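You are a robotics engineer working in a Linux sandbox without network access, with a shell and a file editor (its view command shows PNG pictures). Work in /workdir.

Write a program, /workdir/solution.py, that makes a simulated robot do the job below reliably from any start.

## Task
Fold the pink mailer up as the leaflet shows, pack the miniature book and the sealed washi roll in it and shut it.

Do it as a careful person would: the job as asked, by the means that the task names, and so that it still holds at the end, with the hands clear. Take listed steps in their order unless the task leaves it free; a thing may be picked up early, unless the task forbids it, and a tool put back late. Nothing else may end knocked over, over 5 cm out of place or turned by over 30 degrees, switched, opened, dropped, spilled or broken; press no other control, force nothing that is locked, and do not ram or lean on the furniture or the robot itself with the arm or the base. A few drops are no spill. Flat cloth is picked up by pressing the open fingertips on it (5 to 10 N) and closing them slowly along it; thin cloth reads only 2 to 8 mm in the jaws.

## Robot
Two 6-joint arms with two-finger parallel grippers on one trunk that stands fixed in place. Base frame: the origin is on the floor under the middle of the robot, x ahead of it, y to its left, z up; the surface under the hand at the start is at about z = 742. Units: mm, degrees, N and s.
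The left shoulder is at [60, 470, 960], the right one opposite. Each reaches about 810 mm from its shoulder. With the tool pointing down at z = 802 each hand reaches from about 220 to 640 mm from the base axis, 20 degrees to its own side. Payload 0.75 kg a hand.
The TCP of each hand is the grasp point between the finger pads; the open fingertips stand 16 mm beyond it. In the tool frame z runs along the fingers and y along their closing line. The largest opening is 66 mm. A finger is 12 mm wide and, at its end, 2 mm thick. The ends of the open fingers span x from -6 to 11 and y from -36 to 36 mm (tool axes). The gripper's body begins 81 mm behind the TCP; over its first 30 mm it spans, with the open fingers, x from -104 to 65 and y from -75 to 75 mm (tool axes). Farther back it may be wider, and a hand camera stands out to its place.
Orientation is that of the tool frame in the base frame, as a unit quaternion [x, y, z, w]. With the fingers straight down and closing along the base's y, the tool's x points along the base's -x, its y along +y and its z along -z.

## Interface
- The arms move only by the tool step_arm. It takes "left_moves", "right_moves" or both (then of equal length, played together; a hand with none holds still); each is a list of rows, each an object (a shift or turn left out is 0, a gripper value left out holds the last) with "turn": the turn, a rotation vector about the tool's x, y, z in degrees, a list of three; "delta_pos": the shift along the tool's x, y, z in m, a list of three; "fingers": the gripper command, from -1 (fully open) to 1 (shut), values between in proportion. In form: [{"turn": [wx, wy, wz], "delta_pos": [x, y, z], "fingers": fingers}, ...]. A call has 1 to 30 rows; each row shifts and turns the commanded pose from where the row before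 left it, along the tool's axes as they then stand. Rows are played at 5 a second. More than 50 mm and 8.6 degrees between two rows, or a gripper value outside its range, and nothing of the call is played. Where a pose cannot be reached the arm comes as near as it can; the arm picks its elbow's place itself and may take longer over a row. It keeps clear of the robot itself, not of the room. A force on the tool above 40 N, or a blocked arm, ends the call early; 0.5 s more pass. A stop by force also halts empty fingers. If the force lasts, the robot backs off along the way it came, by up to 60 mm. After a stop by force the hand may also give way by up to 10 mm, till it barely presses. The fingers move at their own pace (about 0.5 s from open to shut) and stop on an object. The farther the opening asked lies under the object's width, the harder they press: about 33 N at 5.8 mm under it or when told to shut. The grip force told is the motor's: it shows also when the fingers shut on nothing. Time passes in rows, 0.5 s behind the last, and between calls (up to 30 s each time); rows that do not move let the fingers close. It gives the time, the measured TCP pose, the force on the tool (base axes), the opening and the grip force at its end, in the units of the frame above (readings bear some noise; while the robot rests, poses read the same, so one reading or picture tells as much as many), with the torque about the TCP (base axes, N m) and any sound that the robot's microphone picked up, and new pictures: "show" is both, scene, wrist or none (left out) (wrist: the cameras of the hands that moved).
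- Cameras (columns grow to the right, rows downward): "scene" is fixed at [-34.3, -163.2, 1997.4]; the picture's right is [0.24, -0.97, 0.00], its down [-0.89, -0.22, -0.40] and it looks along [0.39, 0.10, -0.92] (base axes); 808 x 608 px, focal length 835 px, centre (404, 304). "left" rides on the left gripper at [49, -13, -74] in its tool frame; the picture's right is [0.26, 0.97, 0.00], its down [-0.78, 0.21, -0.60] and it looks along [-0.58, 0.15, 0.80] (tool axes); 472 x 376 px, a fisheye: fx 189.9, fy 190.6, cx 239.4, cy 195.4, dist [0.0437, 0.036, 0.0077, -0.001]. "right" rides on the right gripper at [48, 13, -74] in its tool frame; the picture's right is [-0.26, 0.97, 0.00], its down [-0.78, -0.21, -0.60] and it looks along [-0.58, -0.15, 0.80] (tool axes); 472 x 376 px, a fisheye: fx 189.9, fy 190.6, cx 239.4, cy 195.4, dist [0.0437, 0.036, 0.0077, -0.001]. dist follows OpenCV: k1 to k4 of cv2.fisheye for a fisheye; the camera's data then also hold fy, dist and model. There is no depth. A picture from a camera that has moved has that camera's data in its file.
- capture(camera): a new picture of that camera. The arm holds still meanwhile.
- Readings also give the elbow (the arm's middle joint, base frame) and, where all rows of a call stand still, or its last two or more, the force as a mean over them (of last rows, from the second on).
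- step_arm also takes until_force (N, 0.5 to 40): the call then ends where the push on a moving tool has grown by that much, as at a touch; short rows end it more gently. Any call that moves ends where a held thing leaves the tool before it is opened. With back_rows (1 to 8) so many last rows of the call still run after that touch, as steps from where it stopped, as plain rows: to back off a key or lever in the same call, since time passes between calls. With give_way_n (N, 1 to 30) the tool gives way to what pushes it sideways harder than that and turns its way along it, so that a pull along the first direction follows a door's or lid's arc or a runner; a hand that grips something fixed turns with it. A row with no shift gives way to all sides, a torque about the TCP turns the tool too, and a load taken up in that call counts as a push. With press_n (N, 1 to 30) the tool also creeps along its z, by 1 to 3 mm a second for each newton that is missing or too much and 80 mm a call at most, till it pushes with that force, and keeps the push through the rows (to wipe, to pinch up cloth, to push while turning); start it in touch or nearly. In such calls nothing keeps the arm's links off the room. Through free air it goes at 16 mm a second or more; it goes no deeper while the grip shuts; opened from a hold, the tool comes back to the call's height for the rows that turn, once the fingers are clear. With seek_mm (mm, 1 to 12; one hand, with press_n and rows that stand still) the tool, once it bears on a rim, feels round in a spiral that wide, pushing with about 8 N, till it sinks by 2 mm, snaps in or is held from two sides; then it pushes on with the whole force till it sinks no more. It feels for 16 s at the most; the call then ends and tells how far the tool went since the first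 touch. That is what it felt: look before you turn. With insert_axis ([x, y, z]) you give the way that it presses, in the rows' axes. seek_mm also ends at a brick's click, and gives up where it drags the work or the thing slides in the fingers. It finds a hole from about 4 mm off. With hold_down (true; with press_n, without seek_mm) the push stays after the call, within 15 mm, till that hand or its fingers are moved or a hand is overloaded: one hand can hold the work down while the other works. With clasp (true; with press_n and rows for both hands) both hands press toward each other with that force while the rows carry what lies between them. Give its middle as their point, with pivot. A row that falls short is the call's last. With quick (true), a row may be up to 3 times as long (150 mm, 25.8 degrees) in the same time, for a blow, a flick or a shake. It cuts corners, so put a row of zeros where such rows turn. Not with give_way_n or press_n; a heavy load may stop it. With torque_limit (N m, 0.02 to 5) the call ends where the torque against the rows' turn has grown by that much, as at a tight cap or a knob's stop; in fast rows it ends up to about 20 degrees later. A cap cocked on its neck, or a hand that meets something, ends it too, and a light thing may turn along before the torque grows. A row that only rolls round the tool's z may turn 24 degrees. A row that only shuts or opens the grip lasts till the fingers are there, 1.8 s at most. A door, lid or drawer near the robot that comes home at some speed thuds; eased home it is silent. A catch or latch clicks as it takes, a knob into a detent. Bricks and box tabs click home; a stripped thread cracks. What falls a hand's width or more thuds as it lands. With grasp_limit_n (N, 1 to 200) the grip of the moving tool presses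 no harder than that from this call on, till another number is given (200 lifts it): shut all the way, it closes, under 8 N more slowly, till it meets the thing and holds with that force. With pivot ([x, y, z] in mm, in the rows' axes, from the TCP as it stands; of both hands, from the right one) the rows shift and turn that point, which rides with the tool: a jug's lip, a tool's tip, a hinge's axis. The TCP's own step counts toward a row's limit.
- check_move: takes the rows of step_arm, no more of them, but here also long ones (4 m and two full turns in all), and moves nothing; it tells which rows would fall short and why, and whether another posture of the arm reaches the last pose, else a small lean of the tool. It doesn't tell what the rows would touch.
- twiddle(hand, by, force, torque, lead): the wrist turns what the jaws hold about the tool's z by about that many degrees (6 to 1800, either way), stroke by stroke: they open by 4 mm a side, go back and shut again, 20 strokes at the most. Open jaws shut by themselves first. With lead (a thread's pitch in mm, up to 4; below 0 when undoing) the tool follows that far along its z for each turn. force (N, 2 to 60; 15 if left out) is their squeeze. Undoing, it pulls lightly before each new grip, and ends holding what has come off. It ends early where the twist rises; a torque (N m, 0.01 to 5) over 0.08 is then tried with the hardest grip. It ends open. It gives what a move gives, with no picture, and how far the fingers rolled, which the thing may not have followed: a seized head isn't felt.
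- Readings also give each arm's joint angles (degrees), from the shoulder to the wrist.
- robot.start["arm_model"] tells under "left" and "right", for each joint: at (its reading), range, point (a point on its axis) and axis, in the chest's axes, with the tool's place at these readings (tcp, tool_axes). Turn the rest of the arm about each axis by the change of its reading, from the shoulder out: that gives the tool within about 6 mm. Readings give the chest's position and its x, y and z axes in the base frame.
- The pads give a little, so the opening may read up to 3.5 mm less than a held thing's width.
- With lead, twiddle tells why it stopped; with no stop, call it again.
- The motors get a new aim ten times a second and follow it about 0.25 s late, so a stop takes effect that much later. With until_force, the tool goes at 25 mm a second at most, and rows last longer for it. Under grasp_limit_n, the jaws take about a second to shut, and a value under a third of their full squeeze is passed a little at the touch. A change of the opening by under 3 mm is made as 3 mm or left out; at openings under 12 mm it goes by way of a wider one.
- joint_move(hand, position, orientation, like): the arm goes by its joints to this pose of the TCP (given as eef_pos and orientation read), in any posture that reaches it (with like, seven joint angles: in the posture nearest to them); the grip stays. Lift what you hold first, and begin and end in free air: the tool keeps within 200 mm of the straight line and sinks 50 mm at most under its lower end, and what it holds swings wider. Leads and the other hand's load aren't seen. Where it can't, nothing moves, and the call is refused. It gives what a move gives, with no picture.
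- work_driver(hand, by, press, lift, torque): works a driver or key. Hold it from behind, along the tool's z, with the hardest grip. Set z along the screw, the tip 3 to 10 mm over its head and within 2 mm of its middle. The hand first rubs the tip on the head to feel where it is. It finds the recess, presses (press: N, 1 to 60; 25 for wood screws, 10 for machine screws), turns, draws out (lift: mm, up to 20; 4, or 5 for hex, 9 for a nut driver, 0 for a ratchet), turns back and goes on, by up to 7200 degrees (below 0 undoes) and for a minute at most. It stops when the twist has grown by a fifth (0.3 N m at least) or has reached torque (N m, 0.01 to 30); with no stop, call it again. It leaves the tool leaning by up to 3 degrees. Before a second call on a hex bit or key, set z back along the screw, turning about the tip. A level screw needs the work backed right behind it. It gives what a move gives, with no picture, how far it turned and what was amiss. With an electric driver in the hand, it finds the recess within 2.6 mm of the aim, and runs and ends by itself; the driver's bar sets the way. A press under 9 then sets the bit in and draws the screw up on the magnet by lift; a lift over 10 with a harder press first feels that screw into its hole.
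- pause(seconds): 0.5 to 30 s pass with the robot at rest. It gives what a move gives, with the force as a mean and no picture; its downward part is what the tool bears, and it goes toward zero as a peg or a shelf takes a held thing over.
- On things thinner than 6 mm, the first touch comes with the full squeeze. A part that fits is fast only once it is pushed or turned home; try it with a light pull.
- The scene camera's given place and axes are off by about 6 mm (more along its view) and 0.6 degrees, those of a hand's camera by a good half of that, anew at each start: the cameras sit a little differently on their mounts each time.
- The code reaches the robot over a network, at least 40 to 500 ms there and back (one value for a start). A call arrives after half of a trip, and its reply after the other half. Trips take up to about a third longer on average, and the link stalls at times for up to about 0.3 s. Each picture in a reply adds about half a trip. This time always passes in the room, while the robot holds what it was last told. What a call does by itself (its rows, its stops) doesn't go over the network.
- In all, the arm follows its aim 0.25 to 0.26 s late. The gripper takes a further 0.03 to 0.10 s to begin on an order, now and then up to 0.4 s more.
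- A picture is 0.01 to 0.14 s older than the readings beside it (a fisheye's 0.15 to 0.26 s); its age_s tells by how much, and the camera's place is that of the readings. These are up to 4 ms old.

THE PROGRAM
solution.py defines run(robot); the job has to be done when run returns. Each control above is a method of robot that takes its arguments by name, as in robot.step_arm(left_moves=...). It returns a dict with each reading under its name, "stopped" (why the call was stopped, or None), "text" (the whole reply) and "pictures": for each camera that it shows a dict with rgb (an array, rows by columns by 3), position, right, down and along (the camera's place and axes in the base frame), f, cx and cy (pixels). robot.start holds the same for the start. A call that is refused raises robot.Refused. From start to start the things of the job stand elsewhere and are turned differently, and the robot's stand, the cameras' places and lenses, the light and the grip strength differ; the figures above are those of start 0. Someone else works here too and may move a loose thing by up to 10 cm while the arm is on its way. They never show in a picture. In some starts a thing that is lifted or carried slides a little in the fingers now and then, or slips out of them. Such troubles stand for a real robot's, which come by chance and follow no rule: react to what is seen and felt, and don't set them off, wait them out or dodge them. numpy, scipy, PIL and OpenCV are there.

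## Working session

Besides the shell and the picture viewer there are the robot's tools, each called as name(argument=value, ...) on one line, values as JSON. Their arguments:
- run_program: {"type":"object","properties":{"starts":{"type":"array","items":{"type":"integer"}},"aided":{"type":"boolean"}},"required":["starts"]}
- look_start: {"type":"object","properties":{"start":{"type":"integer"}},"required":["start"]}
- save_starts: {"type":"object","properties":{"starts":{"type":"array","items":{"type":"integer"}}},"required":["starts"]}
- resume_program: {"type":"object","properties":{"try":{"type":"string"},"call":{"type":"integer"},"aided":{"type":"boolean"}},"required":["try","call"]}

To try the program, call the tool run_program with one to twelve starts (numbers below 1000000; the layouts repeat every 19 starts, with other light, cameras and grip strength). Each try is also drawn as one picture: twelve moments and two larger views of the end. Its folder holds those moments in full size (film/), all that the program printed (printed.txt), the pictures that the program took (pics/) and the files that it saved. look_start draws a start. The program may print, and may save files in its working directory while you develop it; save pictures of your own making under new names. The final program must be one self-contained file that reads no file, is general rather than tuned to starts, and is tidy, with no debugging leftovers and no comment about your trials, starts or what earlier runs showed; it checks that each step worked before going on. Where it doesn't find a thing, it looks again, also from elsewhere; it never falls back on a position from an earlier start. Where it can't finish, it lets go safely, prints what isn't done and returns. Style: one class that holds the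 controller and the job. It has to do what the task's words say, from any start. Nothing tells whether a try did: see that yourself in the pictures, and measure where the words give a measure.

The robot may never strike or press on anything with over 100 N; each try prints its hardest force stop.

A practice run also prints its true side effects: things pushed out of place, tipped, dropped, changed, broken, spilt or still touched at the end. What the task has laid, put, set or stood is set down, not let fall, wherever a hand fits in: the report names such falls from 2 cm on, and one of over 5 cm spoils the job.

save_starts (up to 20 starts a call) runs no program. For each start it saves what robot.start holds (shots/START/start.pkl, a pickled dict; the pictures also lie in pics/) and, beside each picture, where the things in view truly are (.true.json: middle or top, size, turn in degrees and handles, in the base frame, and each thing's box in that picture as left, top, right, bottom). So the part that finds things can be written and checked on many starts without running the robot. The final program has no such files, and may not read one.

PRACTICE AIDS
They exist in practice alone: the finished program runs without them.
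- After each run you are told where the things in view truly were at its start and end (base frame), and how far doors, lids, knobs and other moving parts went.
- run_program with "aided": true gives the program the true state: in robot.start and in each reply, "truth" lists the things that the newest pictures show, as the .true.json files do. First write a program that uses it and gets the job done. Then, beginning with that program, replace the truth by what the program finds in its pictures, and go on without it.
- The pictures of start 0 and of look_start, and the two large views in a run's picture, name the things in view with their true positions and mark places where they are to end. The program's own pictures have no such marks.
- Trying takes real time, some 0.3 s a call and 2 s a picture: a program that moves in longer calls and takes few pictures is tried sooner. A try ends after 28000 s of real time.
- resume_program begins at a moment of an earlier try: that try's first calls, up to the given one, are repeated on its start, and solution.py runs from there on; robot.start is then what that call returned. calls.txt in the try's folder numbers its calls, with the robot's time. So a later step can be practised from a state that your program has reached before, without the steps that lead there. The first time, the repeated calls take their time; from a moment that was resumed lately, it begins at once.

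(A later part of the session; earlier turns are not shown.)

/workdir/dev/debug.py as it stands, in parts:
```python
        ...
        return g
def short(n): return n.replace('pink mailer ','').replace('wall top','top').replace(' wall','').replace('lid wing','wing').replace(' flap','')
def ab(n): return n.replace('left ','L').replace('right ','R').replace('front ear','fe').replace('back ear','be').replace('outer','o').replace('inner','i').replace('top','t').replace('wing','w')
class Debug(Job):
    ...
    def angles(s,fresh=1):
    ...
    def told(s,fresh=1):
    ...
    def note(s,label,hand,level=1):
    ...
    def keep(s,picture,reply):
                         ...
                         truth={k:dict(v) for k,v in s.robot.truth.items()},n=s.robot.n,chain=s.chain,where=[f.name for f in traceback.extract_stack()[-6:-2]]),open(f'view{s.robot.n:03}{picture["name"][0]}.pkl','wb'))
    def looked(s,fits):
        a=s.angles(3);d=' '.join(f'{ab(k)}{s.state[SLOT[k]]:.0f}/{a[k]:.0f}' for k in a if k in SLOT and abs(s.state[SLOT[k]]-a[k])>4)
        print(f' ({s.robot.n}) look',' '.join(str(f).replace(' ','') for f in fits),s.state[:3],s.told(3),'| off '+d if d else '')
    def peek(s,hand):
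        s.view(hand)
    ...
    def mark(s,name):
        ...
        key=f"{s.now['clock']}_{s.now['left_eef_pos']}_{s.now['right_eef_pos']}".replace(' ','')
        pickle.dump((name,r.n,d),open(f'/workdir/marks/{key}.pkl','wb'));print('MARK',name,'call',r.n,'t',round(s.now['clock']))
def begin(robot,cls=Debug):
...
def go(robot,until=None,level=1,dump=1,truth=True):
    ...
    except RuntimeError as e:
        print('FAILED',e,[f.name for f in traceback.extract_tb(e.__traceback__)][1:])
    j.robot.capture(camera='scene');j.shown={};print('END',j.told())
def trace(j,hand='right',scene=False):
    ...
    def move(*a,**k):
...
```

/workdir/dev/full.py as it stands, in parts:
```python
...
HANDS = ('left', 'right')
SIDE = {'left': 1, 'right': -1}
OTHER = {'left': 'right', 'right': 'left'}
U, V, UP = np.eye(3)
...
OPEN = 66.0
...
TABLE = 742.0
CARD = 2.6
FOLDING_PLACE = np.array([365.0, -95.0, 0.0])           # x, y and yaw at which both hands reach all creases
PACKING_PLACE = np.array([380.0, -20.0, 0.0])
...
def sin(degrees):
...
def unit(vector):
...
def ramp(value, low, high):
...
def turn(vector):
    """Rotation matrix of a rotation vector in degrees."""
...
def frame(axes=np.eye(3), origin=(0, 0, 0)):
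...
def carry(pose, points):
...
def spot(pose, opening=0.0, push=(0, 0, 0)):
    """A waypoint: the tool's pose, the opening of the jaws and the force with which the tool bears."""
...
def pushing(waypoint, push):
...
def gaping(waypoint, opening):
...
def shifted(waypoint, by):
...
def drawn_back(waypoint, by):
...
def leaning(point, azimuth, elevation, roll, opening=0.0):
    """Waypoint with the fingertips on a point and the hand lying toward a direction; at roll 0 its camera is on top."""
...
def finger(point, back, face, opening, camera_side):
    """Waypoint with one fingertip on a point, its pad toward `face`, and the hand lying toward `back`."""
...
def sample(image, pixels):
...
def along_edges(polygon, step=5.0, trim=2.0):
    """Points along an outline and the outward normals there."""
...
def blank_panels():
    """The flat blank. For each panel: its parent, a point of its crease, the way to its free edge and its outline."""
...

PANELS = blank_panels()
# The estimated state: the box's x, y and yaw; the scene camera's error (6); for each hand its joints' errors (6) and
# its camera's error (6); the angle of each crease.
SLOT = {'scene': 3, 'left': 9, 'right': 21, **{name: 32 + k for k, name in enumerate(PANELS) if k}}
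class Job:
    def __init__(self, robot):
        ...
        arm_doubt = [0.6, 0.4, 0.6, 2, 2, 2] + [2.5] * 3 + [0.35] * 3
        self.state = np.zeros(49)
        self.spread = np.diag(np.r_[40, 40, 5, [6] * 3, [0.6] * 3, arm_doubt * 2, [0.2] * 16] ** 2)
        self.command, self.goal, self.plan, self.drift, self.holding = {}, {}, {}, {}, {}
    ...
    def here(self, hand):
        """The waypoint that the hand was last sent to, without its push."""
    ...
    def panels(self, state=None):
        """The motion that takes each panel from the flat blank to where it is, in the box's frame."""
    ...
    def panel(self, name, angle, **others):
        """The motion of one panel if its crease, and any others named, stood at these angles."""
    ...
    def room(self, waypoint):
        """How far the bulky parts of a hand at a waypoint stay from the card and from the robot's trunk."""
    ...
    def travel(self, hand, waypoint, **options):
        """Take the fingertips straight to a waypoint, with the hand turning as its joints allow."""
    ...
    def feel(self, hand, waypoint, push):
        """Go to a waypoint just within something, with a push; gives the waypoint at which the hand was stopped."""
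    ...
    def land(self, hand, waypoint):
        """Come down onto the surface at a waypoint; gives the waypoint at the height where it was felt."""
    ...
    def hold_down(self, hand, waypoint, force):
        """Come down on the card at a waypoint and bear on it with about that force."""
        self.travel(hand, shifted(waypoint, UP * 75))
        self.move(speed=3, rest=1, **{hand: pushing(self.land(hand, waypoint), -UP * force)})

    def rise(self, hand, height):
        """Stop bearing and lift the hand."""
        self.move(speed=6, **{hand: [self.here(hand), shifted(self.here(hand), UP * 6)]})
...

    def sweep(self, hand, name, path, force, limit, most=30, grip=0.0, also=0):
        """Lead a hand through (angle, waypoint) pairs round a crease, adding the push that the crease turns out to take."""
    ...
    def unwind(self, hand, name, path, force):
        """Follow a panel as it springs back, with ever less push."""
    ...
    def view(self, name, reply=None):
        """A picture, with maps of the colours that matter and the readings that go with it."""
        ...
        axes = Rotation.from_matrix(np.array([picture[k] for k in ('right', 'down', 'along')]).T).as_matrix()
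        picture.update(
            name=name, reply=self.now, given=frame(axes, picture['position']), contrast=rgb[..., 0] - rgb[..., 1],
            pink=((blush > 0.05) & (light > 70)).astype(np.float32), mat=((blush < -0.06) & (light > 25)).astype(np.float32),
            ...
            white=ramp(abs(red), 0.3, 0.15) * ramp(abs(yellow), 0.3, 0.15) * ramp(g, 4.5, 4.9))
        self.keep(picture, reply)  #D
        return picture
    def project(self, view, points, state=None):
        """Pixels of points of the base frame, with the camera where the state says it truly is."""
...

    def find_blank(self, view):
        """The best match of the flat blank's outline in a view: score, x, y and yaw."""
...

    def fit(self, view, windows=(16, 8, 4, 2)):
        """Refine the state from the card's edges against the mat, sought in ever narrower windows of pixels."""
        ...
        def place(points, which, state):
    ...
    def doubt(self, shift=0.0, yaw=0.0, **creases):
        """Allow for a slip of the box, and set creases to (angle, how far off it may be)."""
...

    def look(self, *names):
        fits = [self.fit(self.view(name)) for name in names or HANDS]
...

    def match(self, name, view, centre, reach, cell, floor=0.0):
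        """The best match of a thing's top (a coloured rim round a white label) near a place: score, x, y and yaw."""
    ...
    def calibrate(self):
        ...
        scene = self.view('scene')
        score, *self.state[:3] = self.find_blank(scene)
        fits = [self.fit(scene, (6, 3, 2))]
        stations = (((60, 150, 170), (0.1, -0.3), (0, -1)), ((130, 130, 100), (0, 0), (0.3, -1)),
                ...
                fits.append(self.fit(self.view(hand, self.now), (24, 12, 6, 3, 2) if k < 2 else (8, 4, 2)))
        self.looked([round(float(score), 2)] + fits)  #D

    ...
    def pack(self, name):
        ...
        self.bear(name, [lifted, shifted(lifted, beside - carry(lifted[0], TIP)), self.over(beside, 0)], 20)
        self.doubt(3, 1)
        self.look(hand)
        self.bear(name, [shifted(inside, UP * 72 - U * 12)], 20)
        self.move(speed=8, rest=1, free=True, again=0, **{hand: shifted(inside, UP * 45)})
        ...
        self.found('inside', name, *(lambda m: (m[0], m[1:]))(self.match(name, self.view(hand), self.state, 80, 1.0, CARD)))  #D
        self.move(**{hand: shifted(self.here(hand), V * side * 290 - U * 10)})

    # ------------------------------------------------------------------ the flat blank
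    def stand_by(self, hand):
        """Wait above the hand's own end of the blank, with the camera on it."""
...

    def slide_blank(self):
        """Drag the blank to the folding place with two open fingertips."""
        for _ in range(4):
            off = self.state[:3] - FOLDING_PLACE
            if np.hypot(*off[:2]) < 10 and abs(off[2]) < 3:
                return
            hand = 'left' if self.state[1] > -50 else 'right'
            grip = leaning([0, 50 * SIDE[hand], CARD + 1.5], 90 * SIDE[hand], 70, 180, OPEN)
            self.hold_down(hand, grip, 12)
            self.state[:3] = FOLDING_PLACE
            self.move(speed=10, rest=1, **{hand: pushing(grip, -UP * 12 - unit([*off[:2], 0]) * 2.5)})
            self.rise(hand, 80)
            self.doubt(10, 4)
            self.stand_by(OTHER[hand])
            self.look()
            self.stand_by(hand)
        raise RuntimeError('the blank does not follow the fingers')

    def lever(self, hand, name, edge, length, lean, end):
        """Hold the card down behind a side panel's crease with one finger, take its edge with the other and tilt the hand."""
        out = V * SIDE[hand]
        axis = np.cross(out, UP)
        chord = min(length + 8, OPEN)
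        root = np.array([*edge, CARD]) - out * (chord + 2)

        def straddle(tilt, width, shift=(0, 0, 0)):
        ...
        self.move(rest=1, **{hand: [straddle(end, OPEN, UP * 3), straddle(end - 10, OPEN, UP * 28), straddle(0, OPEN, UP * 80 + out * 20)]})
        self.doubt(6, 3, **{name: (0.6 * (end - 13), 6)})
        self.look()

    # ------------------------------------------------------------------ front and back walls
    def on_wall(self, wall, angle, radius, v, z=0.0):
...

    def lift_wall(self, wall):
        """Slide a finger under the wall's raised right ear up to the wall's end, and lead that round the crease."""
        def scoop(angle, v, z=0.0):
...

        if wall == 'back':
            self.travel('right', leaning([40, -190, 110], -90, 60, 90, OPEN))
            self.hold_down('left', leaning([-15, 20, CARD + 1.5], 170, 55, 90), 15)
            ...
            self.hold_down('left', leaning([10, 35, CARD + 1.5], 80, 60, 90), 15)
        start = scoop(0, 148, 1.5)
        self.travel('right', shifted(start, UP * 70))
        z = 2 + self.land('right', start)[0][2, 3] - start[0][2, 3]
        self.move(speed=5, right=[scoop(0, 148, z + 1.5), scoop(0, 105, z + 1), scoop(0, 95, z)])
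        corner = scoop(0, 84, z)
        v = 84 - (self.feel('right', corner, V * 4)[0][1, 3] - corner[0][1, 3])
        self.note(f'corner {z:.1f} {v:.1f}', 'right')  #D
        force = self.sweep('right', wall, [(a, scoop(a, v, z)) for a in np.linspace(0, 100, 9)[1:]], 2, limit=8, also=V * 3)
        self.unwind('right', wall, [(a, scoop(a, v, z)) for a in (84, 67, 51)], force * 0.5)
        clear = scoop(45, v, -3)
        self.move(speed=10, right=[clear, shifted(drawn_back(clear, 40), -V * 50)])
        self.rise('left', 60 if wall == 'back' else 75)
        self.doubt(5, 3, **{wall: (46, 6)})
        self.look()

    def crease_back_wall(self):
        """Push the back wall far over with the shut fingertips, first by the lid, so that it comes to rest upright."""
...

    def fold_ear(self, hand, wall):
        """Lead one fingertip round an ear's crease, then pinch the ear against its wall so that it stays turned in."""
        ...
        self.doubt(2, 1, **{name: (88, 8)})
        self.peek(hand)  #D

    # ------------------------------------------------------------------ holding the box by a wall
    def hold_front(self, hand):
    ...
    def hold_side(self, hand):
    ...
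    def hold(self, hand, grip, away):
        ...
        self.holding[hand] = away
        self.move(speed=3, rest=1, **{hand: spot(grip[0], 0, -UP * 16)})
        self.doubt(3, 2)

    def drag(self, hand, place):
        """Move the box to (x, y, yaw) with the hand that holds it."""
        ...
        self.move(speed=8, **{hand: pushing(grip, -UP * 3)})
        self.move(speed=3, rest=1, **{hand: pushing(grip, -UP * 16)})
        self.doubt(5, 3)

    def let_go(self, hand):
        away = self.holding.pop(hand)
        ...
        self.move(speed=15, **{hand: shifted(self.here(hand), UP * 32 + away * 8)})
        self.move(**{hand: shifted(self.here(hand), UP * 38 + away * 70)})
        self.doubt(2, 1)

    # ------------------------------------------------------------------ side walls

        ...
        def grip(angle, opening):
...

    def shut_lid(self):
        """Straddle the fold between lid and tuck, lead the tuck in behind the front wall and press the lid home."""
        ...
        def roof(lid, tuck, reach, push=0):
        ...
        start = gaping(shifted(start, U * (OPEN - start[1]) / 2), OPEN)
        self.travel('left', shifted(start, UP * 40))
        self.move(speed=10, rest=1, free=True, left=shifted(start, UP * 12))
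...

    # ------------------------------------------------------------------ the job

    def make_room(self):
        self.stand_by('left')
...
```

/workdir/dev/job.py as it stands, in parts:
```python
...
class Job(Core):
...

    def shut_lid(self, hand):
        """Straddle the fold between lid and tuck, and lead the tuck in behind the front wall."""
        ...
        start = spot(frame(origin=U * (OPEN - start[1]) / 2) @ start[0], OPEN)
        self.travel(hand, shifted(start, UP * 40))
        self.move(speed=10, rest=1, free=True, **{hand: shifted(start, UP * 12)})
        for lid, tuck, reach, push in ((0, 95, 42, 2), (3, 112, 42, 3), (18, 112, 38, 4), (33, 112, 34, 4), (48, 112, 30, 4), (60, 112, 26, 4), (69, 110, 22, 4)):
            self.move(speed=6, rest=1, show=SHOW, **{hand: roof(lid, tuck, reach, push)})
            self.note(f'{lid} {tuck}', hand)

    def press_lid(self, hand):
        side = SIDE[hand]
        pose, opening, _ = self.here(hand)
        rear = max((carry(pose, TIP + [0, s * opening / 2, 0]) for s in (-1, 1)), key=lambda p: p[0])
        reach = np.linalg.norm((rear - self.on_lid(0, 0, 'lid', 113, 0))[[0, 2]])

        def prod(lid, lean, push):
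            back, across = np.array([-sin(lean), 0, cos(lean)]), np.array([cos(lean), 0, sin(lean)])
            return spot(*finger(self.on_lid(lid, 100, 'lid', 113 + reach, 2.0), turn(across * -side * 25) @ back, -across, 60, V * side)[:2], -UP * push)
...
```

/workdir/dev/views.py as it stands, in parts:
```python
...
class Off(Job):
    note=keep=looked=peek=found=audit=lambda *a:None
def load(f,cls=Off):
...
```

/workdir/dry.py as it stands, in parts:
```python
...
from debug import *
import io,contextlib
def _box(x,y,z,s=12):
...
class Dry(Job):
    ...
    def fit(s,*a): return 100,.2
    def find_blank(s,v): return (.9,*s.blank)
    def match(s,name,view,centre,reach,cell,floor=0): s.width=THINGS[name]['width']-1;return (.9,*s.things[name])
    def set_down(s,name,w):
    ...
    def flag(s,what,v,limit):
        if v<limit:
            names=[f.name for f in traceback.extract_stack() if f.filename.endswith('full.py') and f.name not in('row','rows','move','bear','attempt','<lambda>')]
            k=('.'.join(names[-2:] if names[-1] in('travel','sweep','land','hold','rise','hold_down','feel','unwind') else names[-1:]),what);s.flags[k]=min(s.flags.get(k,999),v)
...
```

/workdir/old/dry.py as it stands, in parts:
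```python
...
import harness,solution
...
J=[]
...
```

```bash
cd /workdir; python3 - <<'EOF'
import re
s=open('dev/full.py').read()
s=s.replace("""PANELS = blank_panels()
""","""PANELS = blank_panels()
RIMS = {name: along_edges(panel[3], 12, 0)[0] for name, panel in PANELS.items()}
""")
old=s[s.index("        picture.update(\n"):s.index("        self.keep(picture, reply)  #D")]
new='''        pink, mat = (red > 0.1) & (red - yellow > 0.12) & (light > 70), (blush < -0.06) & (light > 25)
        picture.update(
            name=name, reply=self.now, given=frame(axes, picture['position']), contrast=rgb[..., 0] - rgb[..., 1],
            pink=((blush > 0.05) & (light > 70)).astype(np.float32), mat=mat.astype(np.float32),
            card=np.float32(2) * pink - (pink | mat | (light > 110)),
            book=ramp(red, 0.42, 0.75) * ramp(yellow, 0.3, 0.1), roll=ramp(red, 0.2, 0.38) * ramp(yellow, 0.25, 0.45),
            white=ramp(abs(red), 0.3, 0.15) * ramp(abs(yellow), 0.3, 0.15) * ramp(g, 4.5, 4.9))
'''
s=s.replace(old,new)
old=s[s.index("    def find_blank(self, view):"):s.index("    def fit(self, view")]
new='''    def outline(self, view, state):
        """The pixels round each panel."""
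        box, poses = self.box(state), self.panels(state)
        pixels = self.project(view, np.vstack([carry(box @ poses[name], rim) for name, rim in RIMS.items()]), state)
        return np.split(pixels.clip(-2000, 2000), np.cumsum([len(rim) for rim in RIMS.values()])[:-1])

    def overlap(self, view, state):
        """How many pink pixels the card's silhouette takes in, less those that are plainly not card."""
        cover = np.zeros(view['card'].shape, np.uint8)
        for pixels in self.outline(view, state):
            cv2.fillPoly(cover, [np.round(pixels * 16).astype(np.int32)], 1, shift=4)
        return float(view['card'][cover > 0].sum())

    def locate(self, scene):
        """Seek the box all over the table; if it is far from where it was thought to be, take its new place."""
        cell = 4.0
        xs, ys = np.arange(-50, 900, cell), np.arange(-650, 650, cell)
        chart = sample(scene['card'], self.project(scene, np.stack(np.broadcast_arrays(xs[:, None], ys[None], TABLE), -1)))
        eye, poses = scene['given'][:3, 3] - [*self.state[:2], TABLE], self.panels()
        best = (-np.inf,)
        for yaw in range(-60, 61, 2):
            shape = np.zeros((161, 161), np.uint8)
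            for name, rim in RIMS.items():
                points = carry(poses[name], rim) @ turn([0, 0, yaw]).T
                shadow = (eye + (points - eye) * eye[2] / (eye[2] - points[:, 2:]))[:, 1::-1]
                cv2.fillPoly(shape, [np.round((shadow / cell + 80) * 16).astype(np.int32)], 1, shift=4)
            score = cv2.matchTemplate(chart, shape.astype(np.float32), cv2.TM_CCORR)
            i, j = np.unravel_index(score.argmax(), score.shape)
            best = max(best, (score[i, j], xs[i + 80], ys[j + 80], yaw))
        found = np.r_[best[1:], self.state[3:]]
        if self.overlap(scene, found) > 1.15 * max(self.overlap(scene, self.state), 0):
            self.state = found
            self.doubt(8, 3)

    def measure(self, name, views):
        """Set a crease to the angle at which the silhouette fits the views best; where they can't tell, it stays."""
        k = SLOT[name]
        trials = self.state[k] + np.arange(-100, 41, 4)
        trials = trials[trials > -25]
        scores = np.array([sum(self.overlap(view, np.r_[self.state[:k], angle, self.state[k + 1:]]) for view in views) for angle in trials])
        self.scanned(name, trials, scores)  #D
        self.doubt(**{name: (trials[np.argmax(scores - 6 * abs(trials - self.state[k]))], 4)})

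'''
s=s.replace(old,new)
open('dev/full.py','w').write(s)
s=open('dev/views.py').read()
s=s.replace("note=keep=","scanned=note=keep=");open('dev/views.py','w').write(s)
EOF
cat > tmp/ms.py <<'EOF'
import sys,time;sys.path.insert(0,'/workdir/dev')
from views import *
run=sys.argv[1];groups=[g.split(',') for g in sys.argv[2].split()];names=sys.argv[3].split(',')
for g in groups:
    L=[load(glob.glob(f'/workdir/runs/{run}/view{int(n):03}?.pkl')[0]) for n in g];j=L[-1][0];d=L[-1][2];views=[l[1] for l in L]
    T={short(k):v['now'] for k,v in d['truth'].items() if 'now' in v};m=d['truth']['pink mailer']
    print(g,d['where'][-2],j.state[:3],m['centre'][:2],m['yaw']+90)
    for v in views:
        if v['name']=='scene': t=time.time();j.locate(v);print('  located',j.state[:3],round(time.time()-t,2))
    def scanned(n,tr,sc): print('   ',n,'was',round(j.state[SLOT[n]]),'true',T.get(n),' '.join(f'{a:.0f}:{s-sc.max():.0f}' for a,s in zip(tr[::2],sc[::2])))
    j.scanned=scanned
    for n in names:
        t=time.time();j.measure(n,views);print('     ->',round(j.state[SLOT[n]]),round(time.time()-t,2))
    print('  ',[j.fit(v) for v in views],j.state[:3],{n:round(j.state[SLOT[n]]) for n in names})
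EOF
export OMP_NUM_THREADS=1; python3 tmp/ms.py 061_start1 "125,126 151,152 174,175 193,194" back,front
```

```text
['125', '126'] lift_wall [360.7 -75.7  -3.3] [359.0, -70.0] -3.0
    back was 43 true 43.8 -25:-34168 -17:-31906 -9:-29049 -1:-26786 7:-24345 15:-19979 23:-15119 31:-9051 39:-3163 47:-2160 55:-7273 63:-12288 71:-15989 79:-17863
     -> 43 0.05
    front was 0 true 0.0 -24:-3498 -16:-2077 -8:-779 -0:0 8:-865 16:-1570 24:-2020 32:-2047 40:-1900
     -> 0 0.03
   [(35, 0.04), (101, 0.14)] [361.1 -76.1  -3.1] {'back': 45, 'front': 0}
['151', '152'] lift_wall [365.9 -73.5   0.1] [365.0, -70.0] 0.0
    back was 45 true 42.9 -23:-6723 -15:-5638 -7:-4962 1:-4197 9:-3259 17:-2611 25:-1979 33:-1327 41:-179 49:-396 57:-1289 65:-2664 73:-3878 81:-4940
     -> 45 0.05
    front was 45 true 46.0 -23:-3360 -15:-3252 -7:-2995 1:-2634 9:-2148 17:-1579 25:-1002 33:-459 41:-135 49:0 57:-737 65:-1379 73:-1475 81:-1547
     -> 45 0.05
   [(81, 0.19), (123, 0.21)] [366.  -74.3  -0. ] {'back': 44, 'front': 48}
['174', '175'] crease_back_wall [366.  -74.4  -0.1] [376.0, -74.0] 3.0
  located [382. -78.   2.] 0.17
    back was 88 true 28.4 -12:-8019 -4:-6227 4:-5051 12:-3957 20:-3263 28:0 36:-1284 44:-2371 52:-4705 60:-7682 68:-10893 76:-13606 84:-16214 92:-20373 100:-22573 108:-22588 116:-22646 124:-22619
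     -> 28 0.08
    front was 48 true 44.3 -24:-3405 -16:-3798 -8:-3846 0:-3545 8:-3031 16:-2486 24:-1793 32:-918 40:-99 48:-256 56:-1190 64:-2300 72:-3471 80:-4683 88:-5844
     -> 44 0.06
   [(23, 0.31), (202, 0.17)] [378.6 -78.1   3. ] {'back': 26, 'front': 48}
['193', '194'] crease_front_wall [366.  -74.4  -0.1] [376.0, -74.0] 3.0
  located [366.  -74.4  -0.1] 0.15
    back was 88 true 28.4 -12:-5262 -4:-3329 4:-1745 12:-710 20:-44 28:-216 36:-1470 44:-3573 52:-6348 60:-9462 68:-12576 76:-15466 84:-19935 92:-24830 100:-27546 108:-28238 116:-27251 124:-25066
     -> 24 0.06
    front was 88 true 37.9 -12:-3598 -4:-3916 4:-4020 12:-3896 20:-3554 28:-2966 36:-2167 44:-1262 52:-295 60:0 68:-590 76:-1511 84:-2665 92:-3452 100:-3350 108:-3360 116:-3385 124:-3418
     -> 60 0.06
   [(94, 0.28), (187, 0.19)] [376.9 -78.7   2.7] {'back': 27, 'front': 43}
```

```bash
cd /workdir; cp dev/full.py old/full_061.py; python3 - <<'EOF'
s=open('dev/full.py').read()
def rep(a,b,n=1):
    global s
    assert s.count(a)>=1,a
    assert n==0 or s.count(a)==n,(a,s.count(a))
    s=s.replace(a,b)
def between(a,b,new):
    global s
    i=s.index(a);k=s.index(b,i);s=s[:i]+new+s[k:]

between("    def look(self, *names):","    def match(self",'''    def look(self, *hands, creases=()):
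        """Bring the box's place, and the named creases, up to date from the scene camera and these hands' cameras."""
        views = [self.view(name) for name in ('scene', *hands)]
        self.locate(views[0])
        spread = self.spread.copy()
        for _ in range(2 if creases else 1):
            self.spread = spread.copy()
            for name in creases:
                self.measure(name, views)
            fits = [self.fit(view, (8, 4, 2) if view is views[0] else (16, 8, 4, 2)) for view in views]
        self.looked(fits, creases)  #D

''')
rep("""        score, *self.state[:3] = self.find_blank(scene)
""","""        self.locate(scene)
""")
rep("self.looked([round(float(score), 2)] + fits)  #D","self.looked(fits[::3])  #D")
rep("""        self.state = np.zeros(49)
""","""        self.state = np.zeros(49)
""")
rep("""        self.move(speed=3, rest=1, **{hand: pushing(self.land(hand, waypoint), -UP * force)})
""","""        self.move(speed=3, rest=1, **{hand: pushing(self.land(hand, waypoint), -UP * force)})
        self.doubt(4, 2)
        self.look()
""")
rep("""    def sweep(self, hand""","""    def back_off(self, hand):
        \"\"\"Let go, draw the fingers back the way they point and wait beside the box.\"\"\"
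        self.holding.pop(hand, None)
        self.move(speed=4, rest=3, **{hand: gaping(self.here(hand), min(self.now[hand + '_opening'] + 10, OPEN))})
        for way in (drawn_back(self.here(hand), 40), shifted(drawn_back(self.here(hand), 40), UP * 50)):
            if self.room(way) > 0:
                self.move(speed=10, **{hand: way})
        self.stand_by(hand)

    def sweep(self, hand""")
rep("""        self.move(**{hand: shifted(self.here(hand), V * side * 290 - U * 10)})
""","""        self.stand_by(hand)
""")
between("    def slide_blank(self):","    def lever(self",'''    def slide_blank(self):
        """Drag the blank to the folding place with a fingertip on each side wall."""
        for _ in range(4):
            off = self.state[:3] - FOLDING_PLACE
            if np.hypot(*off[:2]) < 10 and abs(off[2]) < 3:
                return
            for hand, side in SIDE.items():
                self.hold_down(hand, leaning([0, 120 * side, CARD + 1.5], 90 * side, 70, 180), 8)
            grips = {hand: pushing(self.here(hand), -UP * 8 - unit([*off[:2], 0]) * 2) for hand in HANDS}
            self.state[:3] = FOLDING_PLACE
            self.move(speed=10, rest=1, **grips)
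            for hand in HANDS:
                self.rise(hand, 80)
                self.stand_by(hand)
            self.doubt(10, 4)
            self.look(*HANDS)
        raise RuntimeError('the blank does not follow the fingers')

''')
rep('''    def lever(self, hand, name, edge, length, lean, end):
        """Hold the card down behind a side panel's crease with one finger, take its edge with the other and tilt the hand."""
        out = V * SIDE[hand]
        axis = np.cross(out, UP)
        chord = min(length + 8, OPEN)
        root = np.array([*edge, CARD]) - out * (chord + 2)
''','''    def lever(self, hand, name, lean, end):
        """Hold the card down behind a side panel's crease with one finger, take its edge with the other and tilt the hand."""
        out = V * SIDE[hand]
        axis = np.cross(out, UP)
        low, high = np.sort(np.array(PANELS[name][3]) * SIDE[hand], axis=0)[[0, -1]]
        chord = min(high[1] - low[1] + 8, OPEN)
        root = np.array([(low[0] + high[0]) * 0.48 * SIDE[hand], 0, CARD]) + out * (high[1] - chord - 2)
''')
rep("""        self.doubt(6, 3, **{name: (0.6 * (end - 13), 6)})
        self.look()
""","""        self.doubt(6, 3, **{name: (0.6 * (end - 13), 6)})
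""")
rep("    def lift_wall(self, wall):","    def lift_wall(self, hand, wall):")
between("        if wall == 'back':\n            self.travel('right', leaning([40","    def crease_back_wall",'''        start = scoop(0, 148, 1.5)
        self.travel(hand, shifted(start, UP * 70))
        z = 2 + self.land(hand, start)[0][2, 3] - start[0][2, 3]
        self.move(speed=5, **{hand: [scoop(0, 148, z + 1.5), scoop(0, 105, z + 1), scoop(0, 95, z)]})
        corner = scoop(0, 84, z)
        v = 84 - (self.feel(hand, corner, V * 4)[0][1, 3] - corner[0][1, 3])
        self.note(f'corner {z:.1f} {v:.1f}', hand, 2)  #D
        force = self.sweep(hand, wall, [(a, scoop(a, v, z)) for a in np.linspace(0, 100, 9)[1:]], 2, limit=8, also=V * 3)
        self.unwind(hand, wall, [(a, scoop(a, v, z)) for a in (84, 67, 51)], force * 0.5)
        clear = scoop(45, v, -3)
        self.move(speed=10, **{hand: [clear, shifted(drawn_back(clear, 40), -V * 50)]})
        self.doubt(5, 3, **{wall: (46, 6)})

''')
between("    def crease_back_wall","    def fold_ear",'''    def crease_back_wall(self, hand):
        """Push the back wall far over with the shut fingertips, first by the lid, so that it comes to rest upright."""
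        def prod(angle, z=-1.5, radius=None):
            point = self.on_wall('back', angle, radius or np.interp(angle, [50, 105, 145], [92, 92, 56]), -65, z)
            azimuth, elevation = np.interp(angle, [50, 90, 135], [-68, -54, -48]), np.interp(angle, [50, 90, 135, 170], [10, 20, 40, 55])
            return angle, leaning(point, azimuth, elevation, 185)

        rest = self.state[SLOT['back']]
        start = prod(rest, -20, max(75 / sin(rest), 92))[1]
        self.travel(hand, shifted(start, -V * 100))
        self.move(speed=15, rest=1, free=True, **{hand: start})
        force = self.sweep(hand, 'back', [prod(a) for a in (60, 75, 90, 102, 114, 126) if a > rest], 0.5, limit=16, grip=0.3)
        self.sweep(hand, 'back', [prod(a) for a in (138, 148, 158, 166, 166)], force + 1, limit=13)
        self.unwind(hand, 'back', [prod(a, radius=54) for a in (145, 130, 115, 100, 90)], 5)
        clear = prod(82, -6, 54)[1]
        self.move(speed=10, **{hand: [clear, shifted(clear, -V * 110)]})
        self.doubt(4, 2, back=(88, 5), lid=(0, 2), **{f'{h} back ear': (-10, 12) for h in HANDS})

    def crease_front_wall(self, hand):
        """Push the front wall far over by its upper edge, so that it comes to rest upright."""
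        def prod(angle, off=0.0):
            point = self.on_wall('front', angle, 58.5, 22) + self.panel('front', max(angle, 70))[:3, 0] * 7 - U * off
            return angle, finger(point, [-sin(np.interp(angle, [50, 110], [0, 20])), -sin(18), 1], U, 26, -V)

        rest = self.state[SLOT['front']]
        start = prod(rest, 10)[1]
        self.travel(hand, shifted(start, UP * 70 - V * 190))
        self.move(**{hand: shifted(start, UP * 50)})
        self.move(speed=10, rest=1, free=True, **{hand: start})
        path = [prod(a) for a in (60, 75, 90, 102, 114, 126, 138, 144, 148, 152, 156) if a > rest]
        self.sweep(hand, 'front', path, 0.5, limit=10, most=22)
        self.unwind(hand, 'front', [prod(a) for a in (142, 130, 115, 100, 90)], 5)
        self.move(speed=10, **{hand: [prod(80, 6)[1], shifted(prod(80, 6)[1], UP * 50)]})
        self.move(**{hand: shifted(self.here(hand), -V * 190)})
        self.doubt(4, 2, front=(88, 5), **{f'{h} front ear': (-5, 12) for h in HANDS})

''')
s=s.replace("        self.peek(hand)  #D\n","")
rep("""        self.move(speed=3, rest=1, **{hand: spot(grip[0], 0, -UP * 16)})
        self.doubt(3, 2)
""","""        self.move(speed=3, rest=1, **{hand: spot(grip[0], 0, -UP * 16)})
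        self.doubt(3, 2)
        self.look()
""")
rep("""        self.move(speed=3, rest=1, **{hand: pushing(grip, -UP * 16)})
        self.doubt(5, 3)
""","""        self.move(speed=3, rest=1, **{hand: pushing(grip, -UP * 16)})
        self.doubt(5, 3)
        self.look(OTHER[hand])
""")
rep("""        self.move(**{hand: shifted(self.here(hand), UP * 38 + away * 70)})
        self.doubt(2, 1)
""","""        self.move(**{hand: shifted(self.here(hand), UP * 38 + away * 70)})
        self.doubt(2, 1)
        self.look(hand)
""")
rep("    def shut_lid(self):","    def shut_lid(self, hand):")
between("        self.travel('left', shifted(start, UP * 40))","    # ------------------------------------------------------------------ the job",'''        self.travel(hand, shifted(start, UP * 40))
        self.move(speed=10, rest=1, free=True, **{hand: shifted(start, UP * 12)})
        for step in ((0, 95, 42, 2), (3, 112, 42, 3), (18, 112, 38, 4), (33, 112, 34, 4), (48, 112, 30, 4), (60, 112, 26, 4), (69, 110, 22, 4)):
            self.move(speed=6, rest=1, **{hand: roof(*step)})
            self.note(f'{step}', hand, 2)  #D
        for step in ((70, 31, 4), (78, 22, 5), (85, 14, 6), (90, 10, 10)):
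            self.move(speed=3, rest=2, **{hand: press(*step)})
            self.note(f'{step}', hand, 1 if step[0] > 86 else 2)  #D
        self.move(speed=3, rest=2, **{hand: [press(90, 10, 0), press(84, 10, 0)]})
        self.move(speed=8, rest=2, **{hand: shifted(self.here(hand), UP * 60)})
        self.stand_by(hand)
        self.doubt(6, 3, lid=(91, 2), tuck=(88, 2))

''')
between("    def make_room(self):","    STEPS =",'''    def attempt(self, hand, step, *arguments):
        """Do a step; where it goes amiss, free the hand, look again and try anew."""
        for tries in (2, 1, 0):
            try:
                return step(*arguments)
            except RuntimeError as trouble:
                if not tries:
                    raise
                print(f'Trying again: {trouble}.')
                self.back_off(hand)
                self.doubt(5, 3)
                self.look(hand)

    def fold(self, name, least, step, hand, *arguments):
        """Work on a crease with a step until it is seen to rest at `least` degrees or more."""
        for _ in range(3):
            before = self.state[SLOT[name]]
            try:
                step(hand, *arguments)
            except RuntimeError as trouble:
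                print(f'Looking again: {trouble}.')
                self.back_off(hand)
                self.doubt(5, 3, **{name: (before, 20)})
            self.look(hand, creases=[name])
            if self.state[SLOT[name]] >= least:
                return
        raise RuntimeError(f'the {name} panel does not stay folded')

    def make_room(self):
        self.stand_by('left')
        self.attempt('right', self.put_book_aside)
        self.stand_by('right')
        self.doubt(2, 1)
        self.look(*HANDS)

    def bend_edges(self):
        self.fold('left inner', 8, self.lever, 'left', 'left inner', -33, 40)
        self.fold('right inner', 8, self.lever, 'right', 'right inner', 0, 45)
        for name in ('right back ear', 'right front ear'):
            self.fold(name, 8, self.lever, 'right', name, 0, 36)

    def lift_walls(self):
        self.travel('right', leaning([40, -190, 110], -90, 60, 90, OPEN))
        self.hold_down('left', leaning([-15, 20, CARD + 1.5], 170, 55, 90), 15)
        self.fold('back', 30, self.lift_wall, 'right', 'back')
        self.rise('left', 60)
        self.hold_down('left', leaning([10, 35, CARD + 1.5], 80, 60, 90), 15)
        self.fold('front', 30, self.lift_wall, 'right', 'front')
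        self.rise('left', 75)

    def crease_walls(self):
        self.hold_down('left', leaning([0, 144, CARD + 1.5], 90, 50, 180, OPEN), 22)
        self.fold('back', 76, self.crease_back_wall, 'right')
        self.fold('front', 76, self.crease_front_wall, 'right')

    def fold_ears(self):
        for wall in ('back', 'front'):
            self.fold(f'right {wall} ear', 65, self.fold_ear, 'right', wall)
        self.rise('left', 90)
        self.doubt(3, 2)
        self.look(*HANDS)
        self.hold_front('right')
        self.drag('right', FOLDING_PLACE - [0, 8, 0])
        for wall in ('back', 'front'):
            self.fold(f'left {wall} ear', 65, self.fold_ear, 'left', wall)

    def side_wall(self, hand):
        self.fold(f'{hand} outer', 25, self.raise_wall, hand)
        self.fold(f'{hand} top', 25, self.crease_top, hand)
        self.fold(f'{hand} outer', 80, self.seat_wall, hand)

    def left_wall(self):
        self.side_wall('left')
        self.let_go('right')

    def right_wall(self):
        self.hold_front('left')
        self.drag('left', FOLDING_PLACE + [0, 25, 0])
        self.side_wall('right')
        self.drag('left', PACKING_PLACE)
        self.let_go('left')

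    def pack_things(self):
        self.move(right=shifted(self.here('right'), -V * 90))
        self.attempt('left', self.pack, 'roll')
        self.attempt('right', self.pack, 'book')

    def crease_lid(self):
        self.hold_side('left')
        self.fold('tuck', 55, self.crease_tuck, 'right')
        self.fold('right wing', 75, self.crease_wing, 'right')
        self.let_go('left')
        self.hold_side('right')
        self.fold('left wing', 75, self.crease_wing, 'left')
        self.let_go('right')
        self.move(right=shifted(self.here('right'), -V * 120))

    def finish(self):
        self.fold('lid', 84, self.shut_lid, 'left')

''')
rep("        self.doubt(3, 1)\n        self.look(hand)\n","        self.doubt(3, 1)\n        self.look()\n")
open('dev/full.py','w').write(s)

s=open('dev/debug.py').read()
i=s.index("    def looked(s,fits):");k=s.index("    def peek")
s=s[:i]+'''    def scanned(s,*a): pass
    def looked(s,fits,creases=()):
        a=s.angles(3);d=' '.join(f'{ab(k)}{s.state[SLOT[k]]:.0f}/{a[k]:.0f}' for k in a if k in SLOT and k not in creases and abs(s.state[SLOT[k]]-a[k])>8)
        who=[f.name for f in traceback.extract_stack()][-3]
        c=' '.join(f"{ab(k)}:{s.state[SLOT[k]]:.0f}/{a.get(k,np.nan):.0f}" for k in creases)
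        m=s.robot.truth.get('pink mailer');e=s.state[:3]-[*m['centre'][:2],m['yaw']+90] if m else 0
        print(f' ({s.robot.n}) {who}',c,'n'+','.join(str(f[0]) for f in fits),'e%.0f,%.0f,%.0f'%tuple(e) if m else '',s.told(3),'| off '+d if d else '')
'''+s[k:]
open('dev/debug.py','w').write(s)
s=open('dry.py').read()
s=s.replace("    def find_blank(s,v): return (.9,*s.blank)\n","    def measure(s,*a): pass\n    def locate(s,v):\n        if not s.state[0]: s.state[:3]=s.blank\n")
s=s.replace("'bear','attempt',","'bear','attempt','fold',")
open('dry.py','w').write(s)
EOF
export OMP_NUM_THREADS=1; time python3 dry.py
```

```text
lever l x min (182, 0) n 19
crease_back_wall.travel r lim min (6, 0) n 19
crease_back_wall r lim min (3, 0) n 19
crease_back_wall.sweep r lim min (5, 0) n 19
seat_wall hands min (10, 0) n 19
shut_lid.travel l reach min (13, 0) n 19
hold_down.land l x min (167, 18) n 3
land.feel l x min (167, 18) n 3
slide_blank.hold_down l x min (167, 18) n 3
slide_blank l x min (177, 18) n 3
pick l lim min (5, 2) n 1
hold_down.land r x min (184, 8) n 1
land.feel r x min (184, 8) n 1
slide_blank.hold_down r x min (184, 8) n 1
fold_ear l t-shirt min (8, 12) n 1
pick l t-shirt min (7, 13) n 1
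calls 436 time 855
real	1m15.370s
user	2m21.045s
sys	0m0.354s
```

```bash
cd /workdir; sed -i 's/leaning(\[0, 120 \* side, CARD + 1.5\], 90 \* side, 70, 180), 8)/leaning([25, 115 * side, CARD + 1.5], 90 * side, 70, 180), 8)/' dev/full.py; export OMP_NUM_THREADS=1; python3 dry.py 18 8 0 3 | grep -i -E "slide|land|FAIL"; cat > solution.py <<'EOF'
import sys; sys.path.insert(0,'/workdir/dev')
from debug import *
def run(robot): go(robot,level=0)
EOF
grep -n "def note" -A6 dev/debug.py
```

```text
28:    def note(s,label,hand,level=1):
29-        if level>s.LEVEL+1: return
30-        op=s.now[hand+'_opening'];t=''
31-        if level<=s.LEVEL and s.TRUTH: s.robot.capture(camera=hand);t=s.told()
32-        line=f"{' '*level}({s.robot.n}) {label} {s.tip(hand)} op{op} F{(s.box()[:3,:3].T@s.now[hand+'_ft_force']).round().astype(int)} {t}"
33-        print(line.replace('[ ','[').replace('  ',' ') if level==1 else '~'+line)
34-    def keep(s,picture,reply):
```

```bash
cd /workdir; python3 - <<'EOF'
s=open('dev/debug.py').read()
s=s.replace("def short(n)","""import builtins,full
def say(*a): builtins.print(*a);log(*a)
def log(*a):
    with open('log.txt','a') as f: builtins.print(*a,file=f)
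print=log;full.print=say
def short(n)""",1)
s=s.replace("        if level>s.LEVEL+1: return\n","")
s=s.replace("print('MARK',name,'call',r.n,'t',round(s.now['clock']))","print('MARK',name,'call',r.n,'t',round(s.now['clock']));builtins.print(name,r.n,end='; ')")
s=s.replace("        print('FAILED',e,","        say('FAILED',e,")
s=s.replace("j.shown={};print('END',j.told())","j.shown={};say('END',j.told())")
open('dev/debug.py','w').write(s)
s=open('dry.py').read()
s=s.replace("import io,contextlib","import builtins;print=full.print=builtins.print")
open('dry.py','w').write(s)
EOF
```

```text
(no output)
```

run_program(starts=[1,4], aided=true)

```text
start 1: the program ran to its end; ended at 425 s after 205 calls; force stops 0; side effects: mailer left roll is still touched; picture: runs/063_start1/film.png
truly, at the start (base frame, mm): pink mailer middle [318.0, 32.0, 743.0], turned -83.0 degrees; miniature book middle [523.0, -151.0, 751.0], turned 172.0 degrees; pink mailer inside top [322.0, 32.0, 745.0], turned -83.0 degrees; sealed washi roll middle [498.0, 223.0, 750.0], turned -109.0 degrees; pink mailer left back ear middle [386.0, 150.0, 743.0], turned to 0.0 degrees (shut 90.0, open 0.0); pink mailer left wall top middle [300.0, 181.0, 743.0], turned to 0.0 degrees (shut 90.0, open 0.0); pink mailer left outer wall middle [304.0, 149.0, 743.0], turned to -0.0 degrees (shut 90.0, open 0.0); pink mailer left inner wall middle [296.0, 213.0, 743.0], turned to 0.0 degrees (shut 90.0, open 0.0); pink mailer left lid wing middle [471.0, 150.0, 743.0], turned to 0.0 degrees (shut 90.0, open 0.0); pink mailer back wall middle [401.0, 42.0, 743.0], turned to -0.0 degrees (shut 90.0, open 0.0); pink mailer left front ear middle [223.0, 130.0, 743.0],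 turned to -0.0 degrees (shut 90.0, open 0.0); pink mailer right inner wall middle [341.0, -150.0, 743.0], turned to 0.0 degrees (shut 90.0, open 0.0); pink mailer right wall top middle [337.0, -118.0, 743.0], turned to 0.0 degrees (shut 90.0, open 0.0); pink mailer right outer wall middle [333.0, -85.0, 743.0], turned to -0.0 degrees (shut 90.0, open 0.0); pink mailer lid middle [482.0, 52.0, 743.0], turned to -0.0 degrees (shut 90.0, open 0.0); pink mailer right front ear middle [250.0, -86.0, 743.0], turned to -0.0 degrees (shut 90.0, open 0.0)
truly, at the end (base frame, mm): pink mailer middle [375.0, -81.0, 744.0], turned -87.0 degrees; miniature book middle [270.0, -426.0, 749.0], turned -90.0 degrees; pink mailer inside top [379.0, -81.0, 745.0], turned -87.0 degrees; sealed washi roll middle [498.0, 223.0, 750.0], turned -109.0 degrees; pink mailer left wall top middle [367.0, 70.0, 743.0], turned to -0.0 degrees (shut 90.0, open 0.0); pink mailer left inner wall middle [366.0, 101.0, 750.0], turned to 12.4 degrees (shut 90.0, open 0.0); pink mailer left outer wall middle [369.0, 37.0, 743.0], turned to -0.0 degrees (shut 90.0, open 0.0); pink mailer left back ear middle [445.0, 31.0, 762.0], turned to 0.1 degrees (shut 90.0, open 0.0); pink mailer left front ear middle [294.0, 23.0, 762.0], turned to 0.2 degrees (shut 90.0, open 0.0); pink mailer right inner wall middle [385.0, -263.0, 753.0], turned to 16.9 degrees (shut 90.0, open 0.0); pink mailer left lid wing middle [508.0, 24.0, 818.0], turned to 0.3 degrees (shut 90.0, open 0.0); pink mailer back wall middle [451.0, -77.0, 763.0], turned to 41.6 degrees (shut 90.0, open 0.0); pink mailer front wall middle [299.0, -85.0, 763.0], turned to 40.7 degrees (shut 90.0, open 0.0); pink mailer right wall top middle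 [383.0, -232.0, 744.0], turned to 0.7 degrees (shut 90.0, open 0.0); pink mailer right front ear middle [310.0, -192.0, 768.0], turned to 18.5 degrees (shut 90.0, open 0.0); pink mailer right outer wall middle [381.0, -199.0, 744.0], turned to 0.3 degrees (shut 90.0, open 0.0)
truly, parts that move: pink mailer left back ear turns from 90 (shut) to 0 (open) degrees: 0 at the start, 0 to 0.1 on the way, 0.1 at the end; pink mailer left wall top turns from 90 (shut) to 0 (open) degrees: 0 at the start, 0 to 9.3 on the way, -0 at the end; pink mailer left outer wall turns from 90 (shut) to 0 (open) degrees: -0 at the start, -0.1 to 1.9 on the way, -0 at the end; pink mailer left inner wall turns from 90 (shut) to 0 (open) degrees: 0 at the start, 0 to 34.8 on the way, 12.4 at the end; pink mailer left lid wing turns from 90 (shut) to 0 (open) degrees: 0 at the start, 0 to 0.3 on the way, 0.3 at the end; pink mailer back wall turns from 90 (shut) to 0 (open) degrees: -0 at the start, -0 to 93.8 on the way, 41.6 at the end; pink mailer left front ear turns from 90 (shut) to 0 (open) degrees: -0 at the start, -0 to 0.2 on the way, 0.2 at the end; pink mailer right inner wall turns from 90 (shut) to 0 (open) degrees: 0 at the start, 0 to 42.6 on the way, 16.9 at the end
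make_room 10; slide_blank 35; bend_edges 80; lift_walls 126; crease_walls 180; Looking again: the right hand has no posture for [ 538. -258.  808.].
Looking again: the right hand has no posture for [ 539. -259.  808.].
Looking again: the right hand has no posture for [ 539. -259.  808.].
FAILED the back panel does not stay folded ['crease_walls', 'fold']
END front=41 back=42 Li=12 Rfe=18 Ri=17 @375,-81 y3

start 4: the program ran to its end; ended at 409 s after 209 calls; force stops 0; side effects: mailer left side is still touched; mailer left roll is still touched; picture: runs/063_start4/film.png
truly, at the start (base frame, mm): pink mailer middle [354.0, -84.0, 743.0], turned -75.0 degrees; miniature book middle [502.0, -374.0, 751.0], turned 37.0 degrees; pink mailer inside top [358.0, -83.0, 745.0], turned -75.0 degrees; sealed washi roll middle [589.0, 106.0, 750.0], turned -93.0 degrees; pink mailer right inner wall middle [401.0, -261.0, 743.0], turned to 0.0 degrees (shut 90.0, open 0.0); pink mailer right wall top middle [393.0, -230.0, 743.0], turned to 0.0 degrees (shut 90.0, open 0.0); pink mailer right outer wall middle [385.0, -199.0, 743.0], turned to -0.0 degrees (shut 90.0, open 0.0); pink mailer right front ear middle [303.0, -211.0, 743.0], turned to -0.0 degrees (shut 90.0, open 0.0); pink mailer right back ear middle [462.0, -168.0, 743.0], turned to 0.0 degrees (shut 90.0, open 0.0); pink mailer right lid wing middle [540.0, -137.0, 743.0], turned to 0.0 degrees (shut 90.0, open 0.0); blue t-shirt middle [717.0, -386.0, 774.0], its own corners (two of the hem, then the upper outer ends) [[638.0, -390.0, 743.0], [710.0, -382.0, 743.0], [766.0, -484.0, 743.0], [662.0, -309.0, 743.0]], the middle of its top edge [801.0, -408.0, 747.0], 20%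 lying open; pink mailer front wall middle [274.0, -106.0, 743.0], turned to 0.0 degrees (shut 90.0, open 0.0); pink mailer back wall middle [435.0, -63.0, 743.0], turned to -0.0 degrees (shut 90.0, open 0.0); folded blue t-shirt middle [419.0, 270.0, 773.0], turned -89.0 degrees; folded blue t-shirt middle [429.0, 274.0, 752.0], turned -91.0 degrees; purple album page middle [524.0, -655.0, 756.0], turned -90.0 degrees
truly, at the end (base frame, mm): pink mailer middle [375.0, -89.0, 744.0], turned -84.0 degrees; miniature book middle [270.0, -429.0, 751.0], turned 90.0 degrees; pink mailer inside top [379.0, -88.0, 745.0], turned -84.0 degrees; sealed washi roll middle [589.0, 106.0, 750.0], turned -93.0 degrees; pink mailer left wall top middle [359.0, 61.0, 743.0], turned to 0.7 degrees (shut 90.0, open 0.0); pink mailer left inner wall middle [355.0, 93.0, 749.0], turned to 11.2 degrees (shut 90.0, open 0.0); pink mailer left outer wall middle [362.0, 29.0, 743.0], turned to -0.1 degrees (shut 90.0, open 0.0); pink mailer left front ear middle [289.0, 11.0, 763.0], turned to 0.0 degrees (shut 90.0, open 0.0); pink mailer left back ear middle [438.0, 28.0, 762.0], turned to 0.0 degrees (shut 90.0, open 0.0); pink mailer right inner wall middle [395.0, -269.0, 753.0], turned to 18.7 degrees (shut 90.0, open 0.0); pink mailer left lid wing middle [500.0, 24.0, 819.0], turned to 0.0 degrees (shut 90.0, open 0.0); pink mailer front wall middle [300.0, -97.0, 763.0], turned to 42.7 degrees (shut 90.0, open 0.0); pink mailer back wall middle [451.0, -80.0, 763.0], turned to 42.3 degrees (shut 90.0, open 0.0); pink mailer right front ear middle [318.0, -203.0, 768.0], turned to 19.4 degrees (shut 90.0, open 0.0); pink mailer right wall top middle [391.0, -239.0, 744.0],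 turned to 0.3 degrees (shut 90.0, open 0.0); pink mailer right outer wall middle [388.0, -206.0, 744.0], turned to 0.0 degrees (shut 90.0, open 0.0)
truly, parts that move: pink mailer right inner wall turns from 90 (shut) to 0 (open) degrees: 0 at the start, 0 to 45.9 on the way, 18.7 at the end; pink mailer right wall top turns from 90 (shut) to 0 (open) degrees: 0 at the start, 0 to 4.2 on the way, 0.3 at the end; pink mailer right outer wall turns from 90 (shut) to 0 (open) degrees: -0 at the start, -0.1 to 0.1 on the way, 0 at the end; pink mailer right front ear turns from 90 (shut) to 0 (open) degrees: -0 at the start, -0 to 43 on the way, 19.4 at the end; pink mailer right back ear turns from 90 (shut) to 0 (open) degrees: 0 at the start, 0 to 34.2 on the way, 17.9 at the end; pink mailer right lid wing turns from 90 (shut) to 0 (open) degrees: 0 at the start, 0 to 0.1 on the way, 0.1 at the end; pink mailer front wall turns from 90 (shut) to 0 (open) degrees: 0 at the start, 0 to 85.6 on the way, 42.7 at the end; pink mailer back wall turns from 90 (shut) to 0 (open) degrees: -0 at the start, -0 to 96.1 on the way, 42.3 at the end
make_room 10; slide_blank 39; bend_edges 84; lift_walls 130; crease_walls 184; Looking again: the right hand has no posture for [ 547. -252.  808.].
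Looking again: the right hand has no posture for [ 549. -253.  808.].
Looking again: the right hand has no posture for [ 549. -253.  808.].
FAILED the back panel does not stay folded ['crease_walls', 'fold']
END front=43 back=42 Li=11 Rfe=19 Ri=19 @375,-89 y6
```

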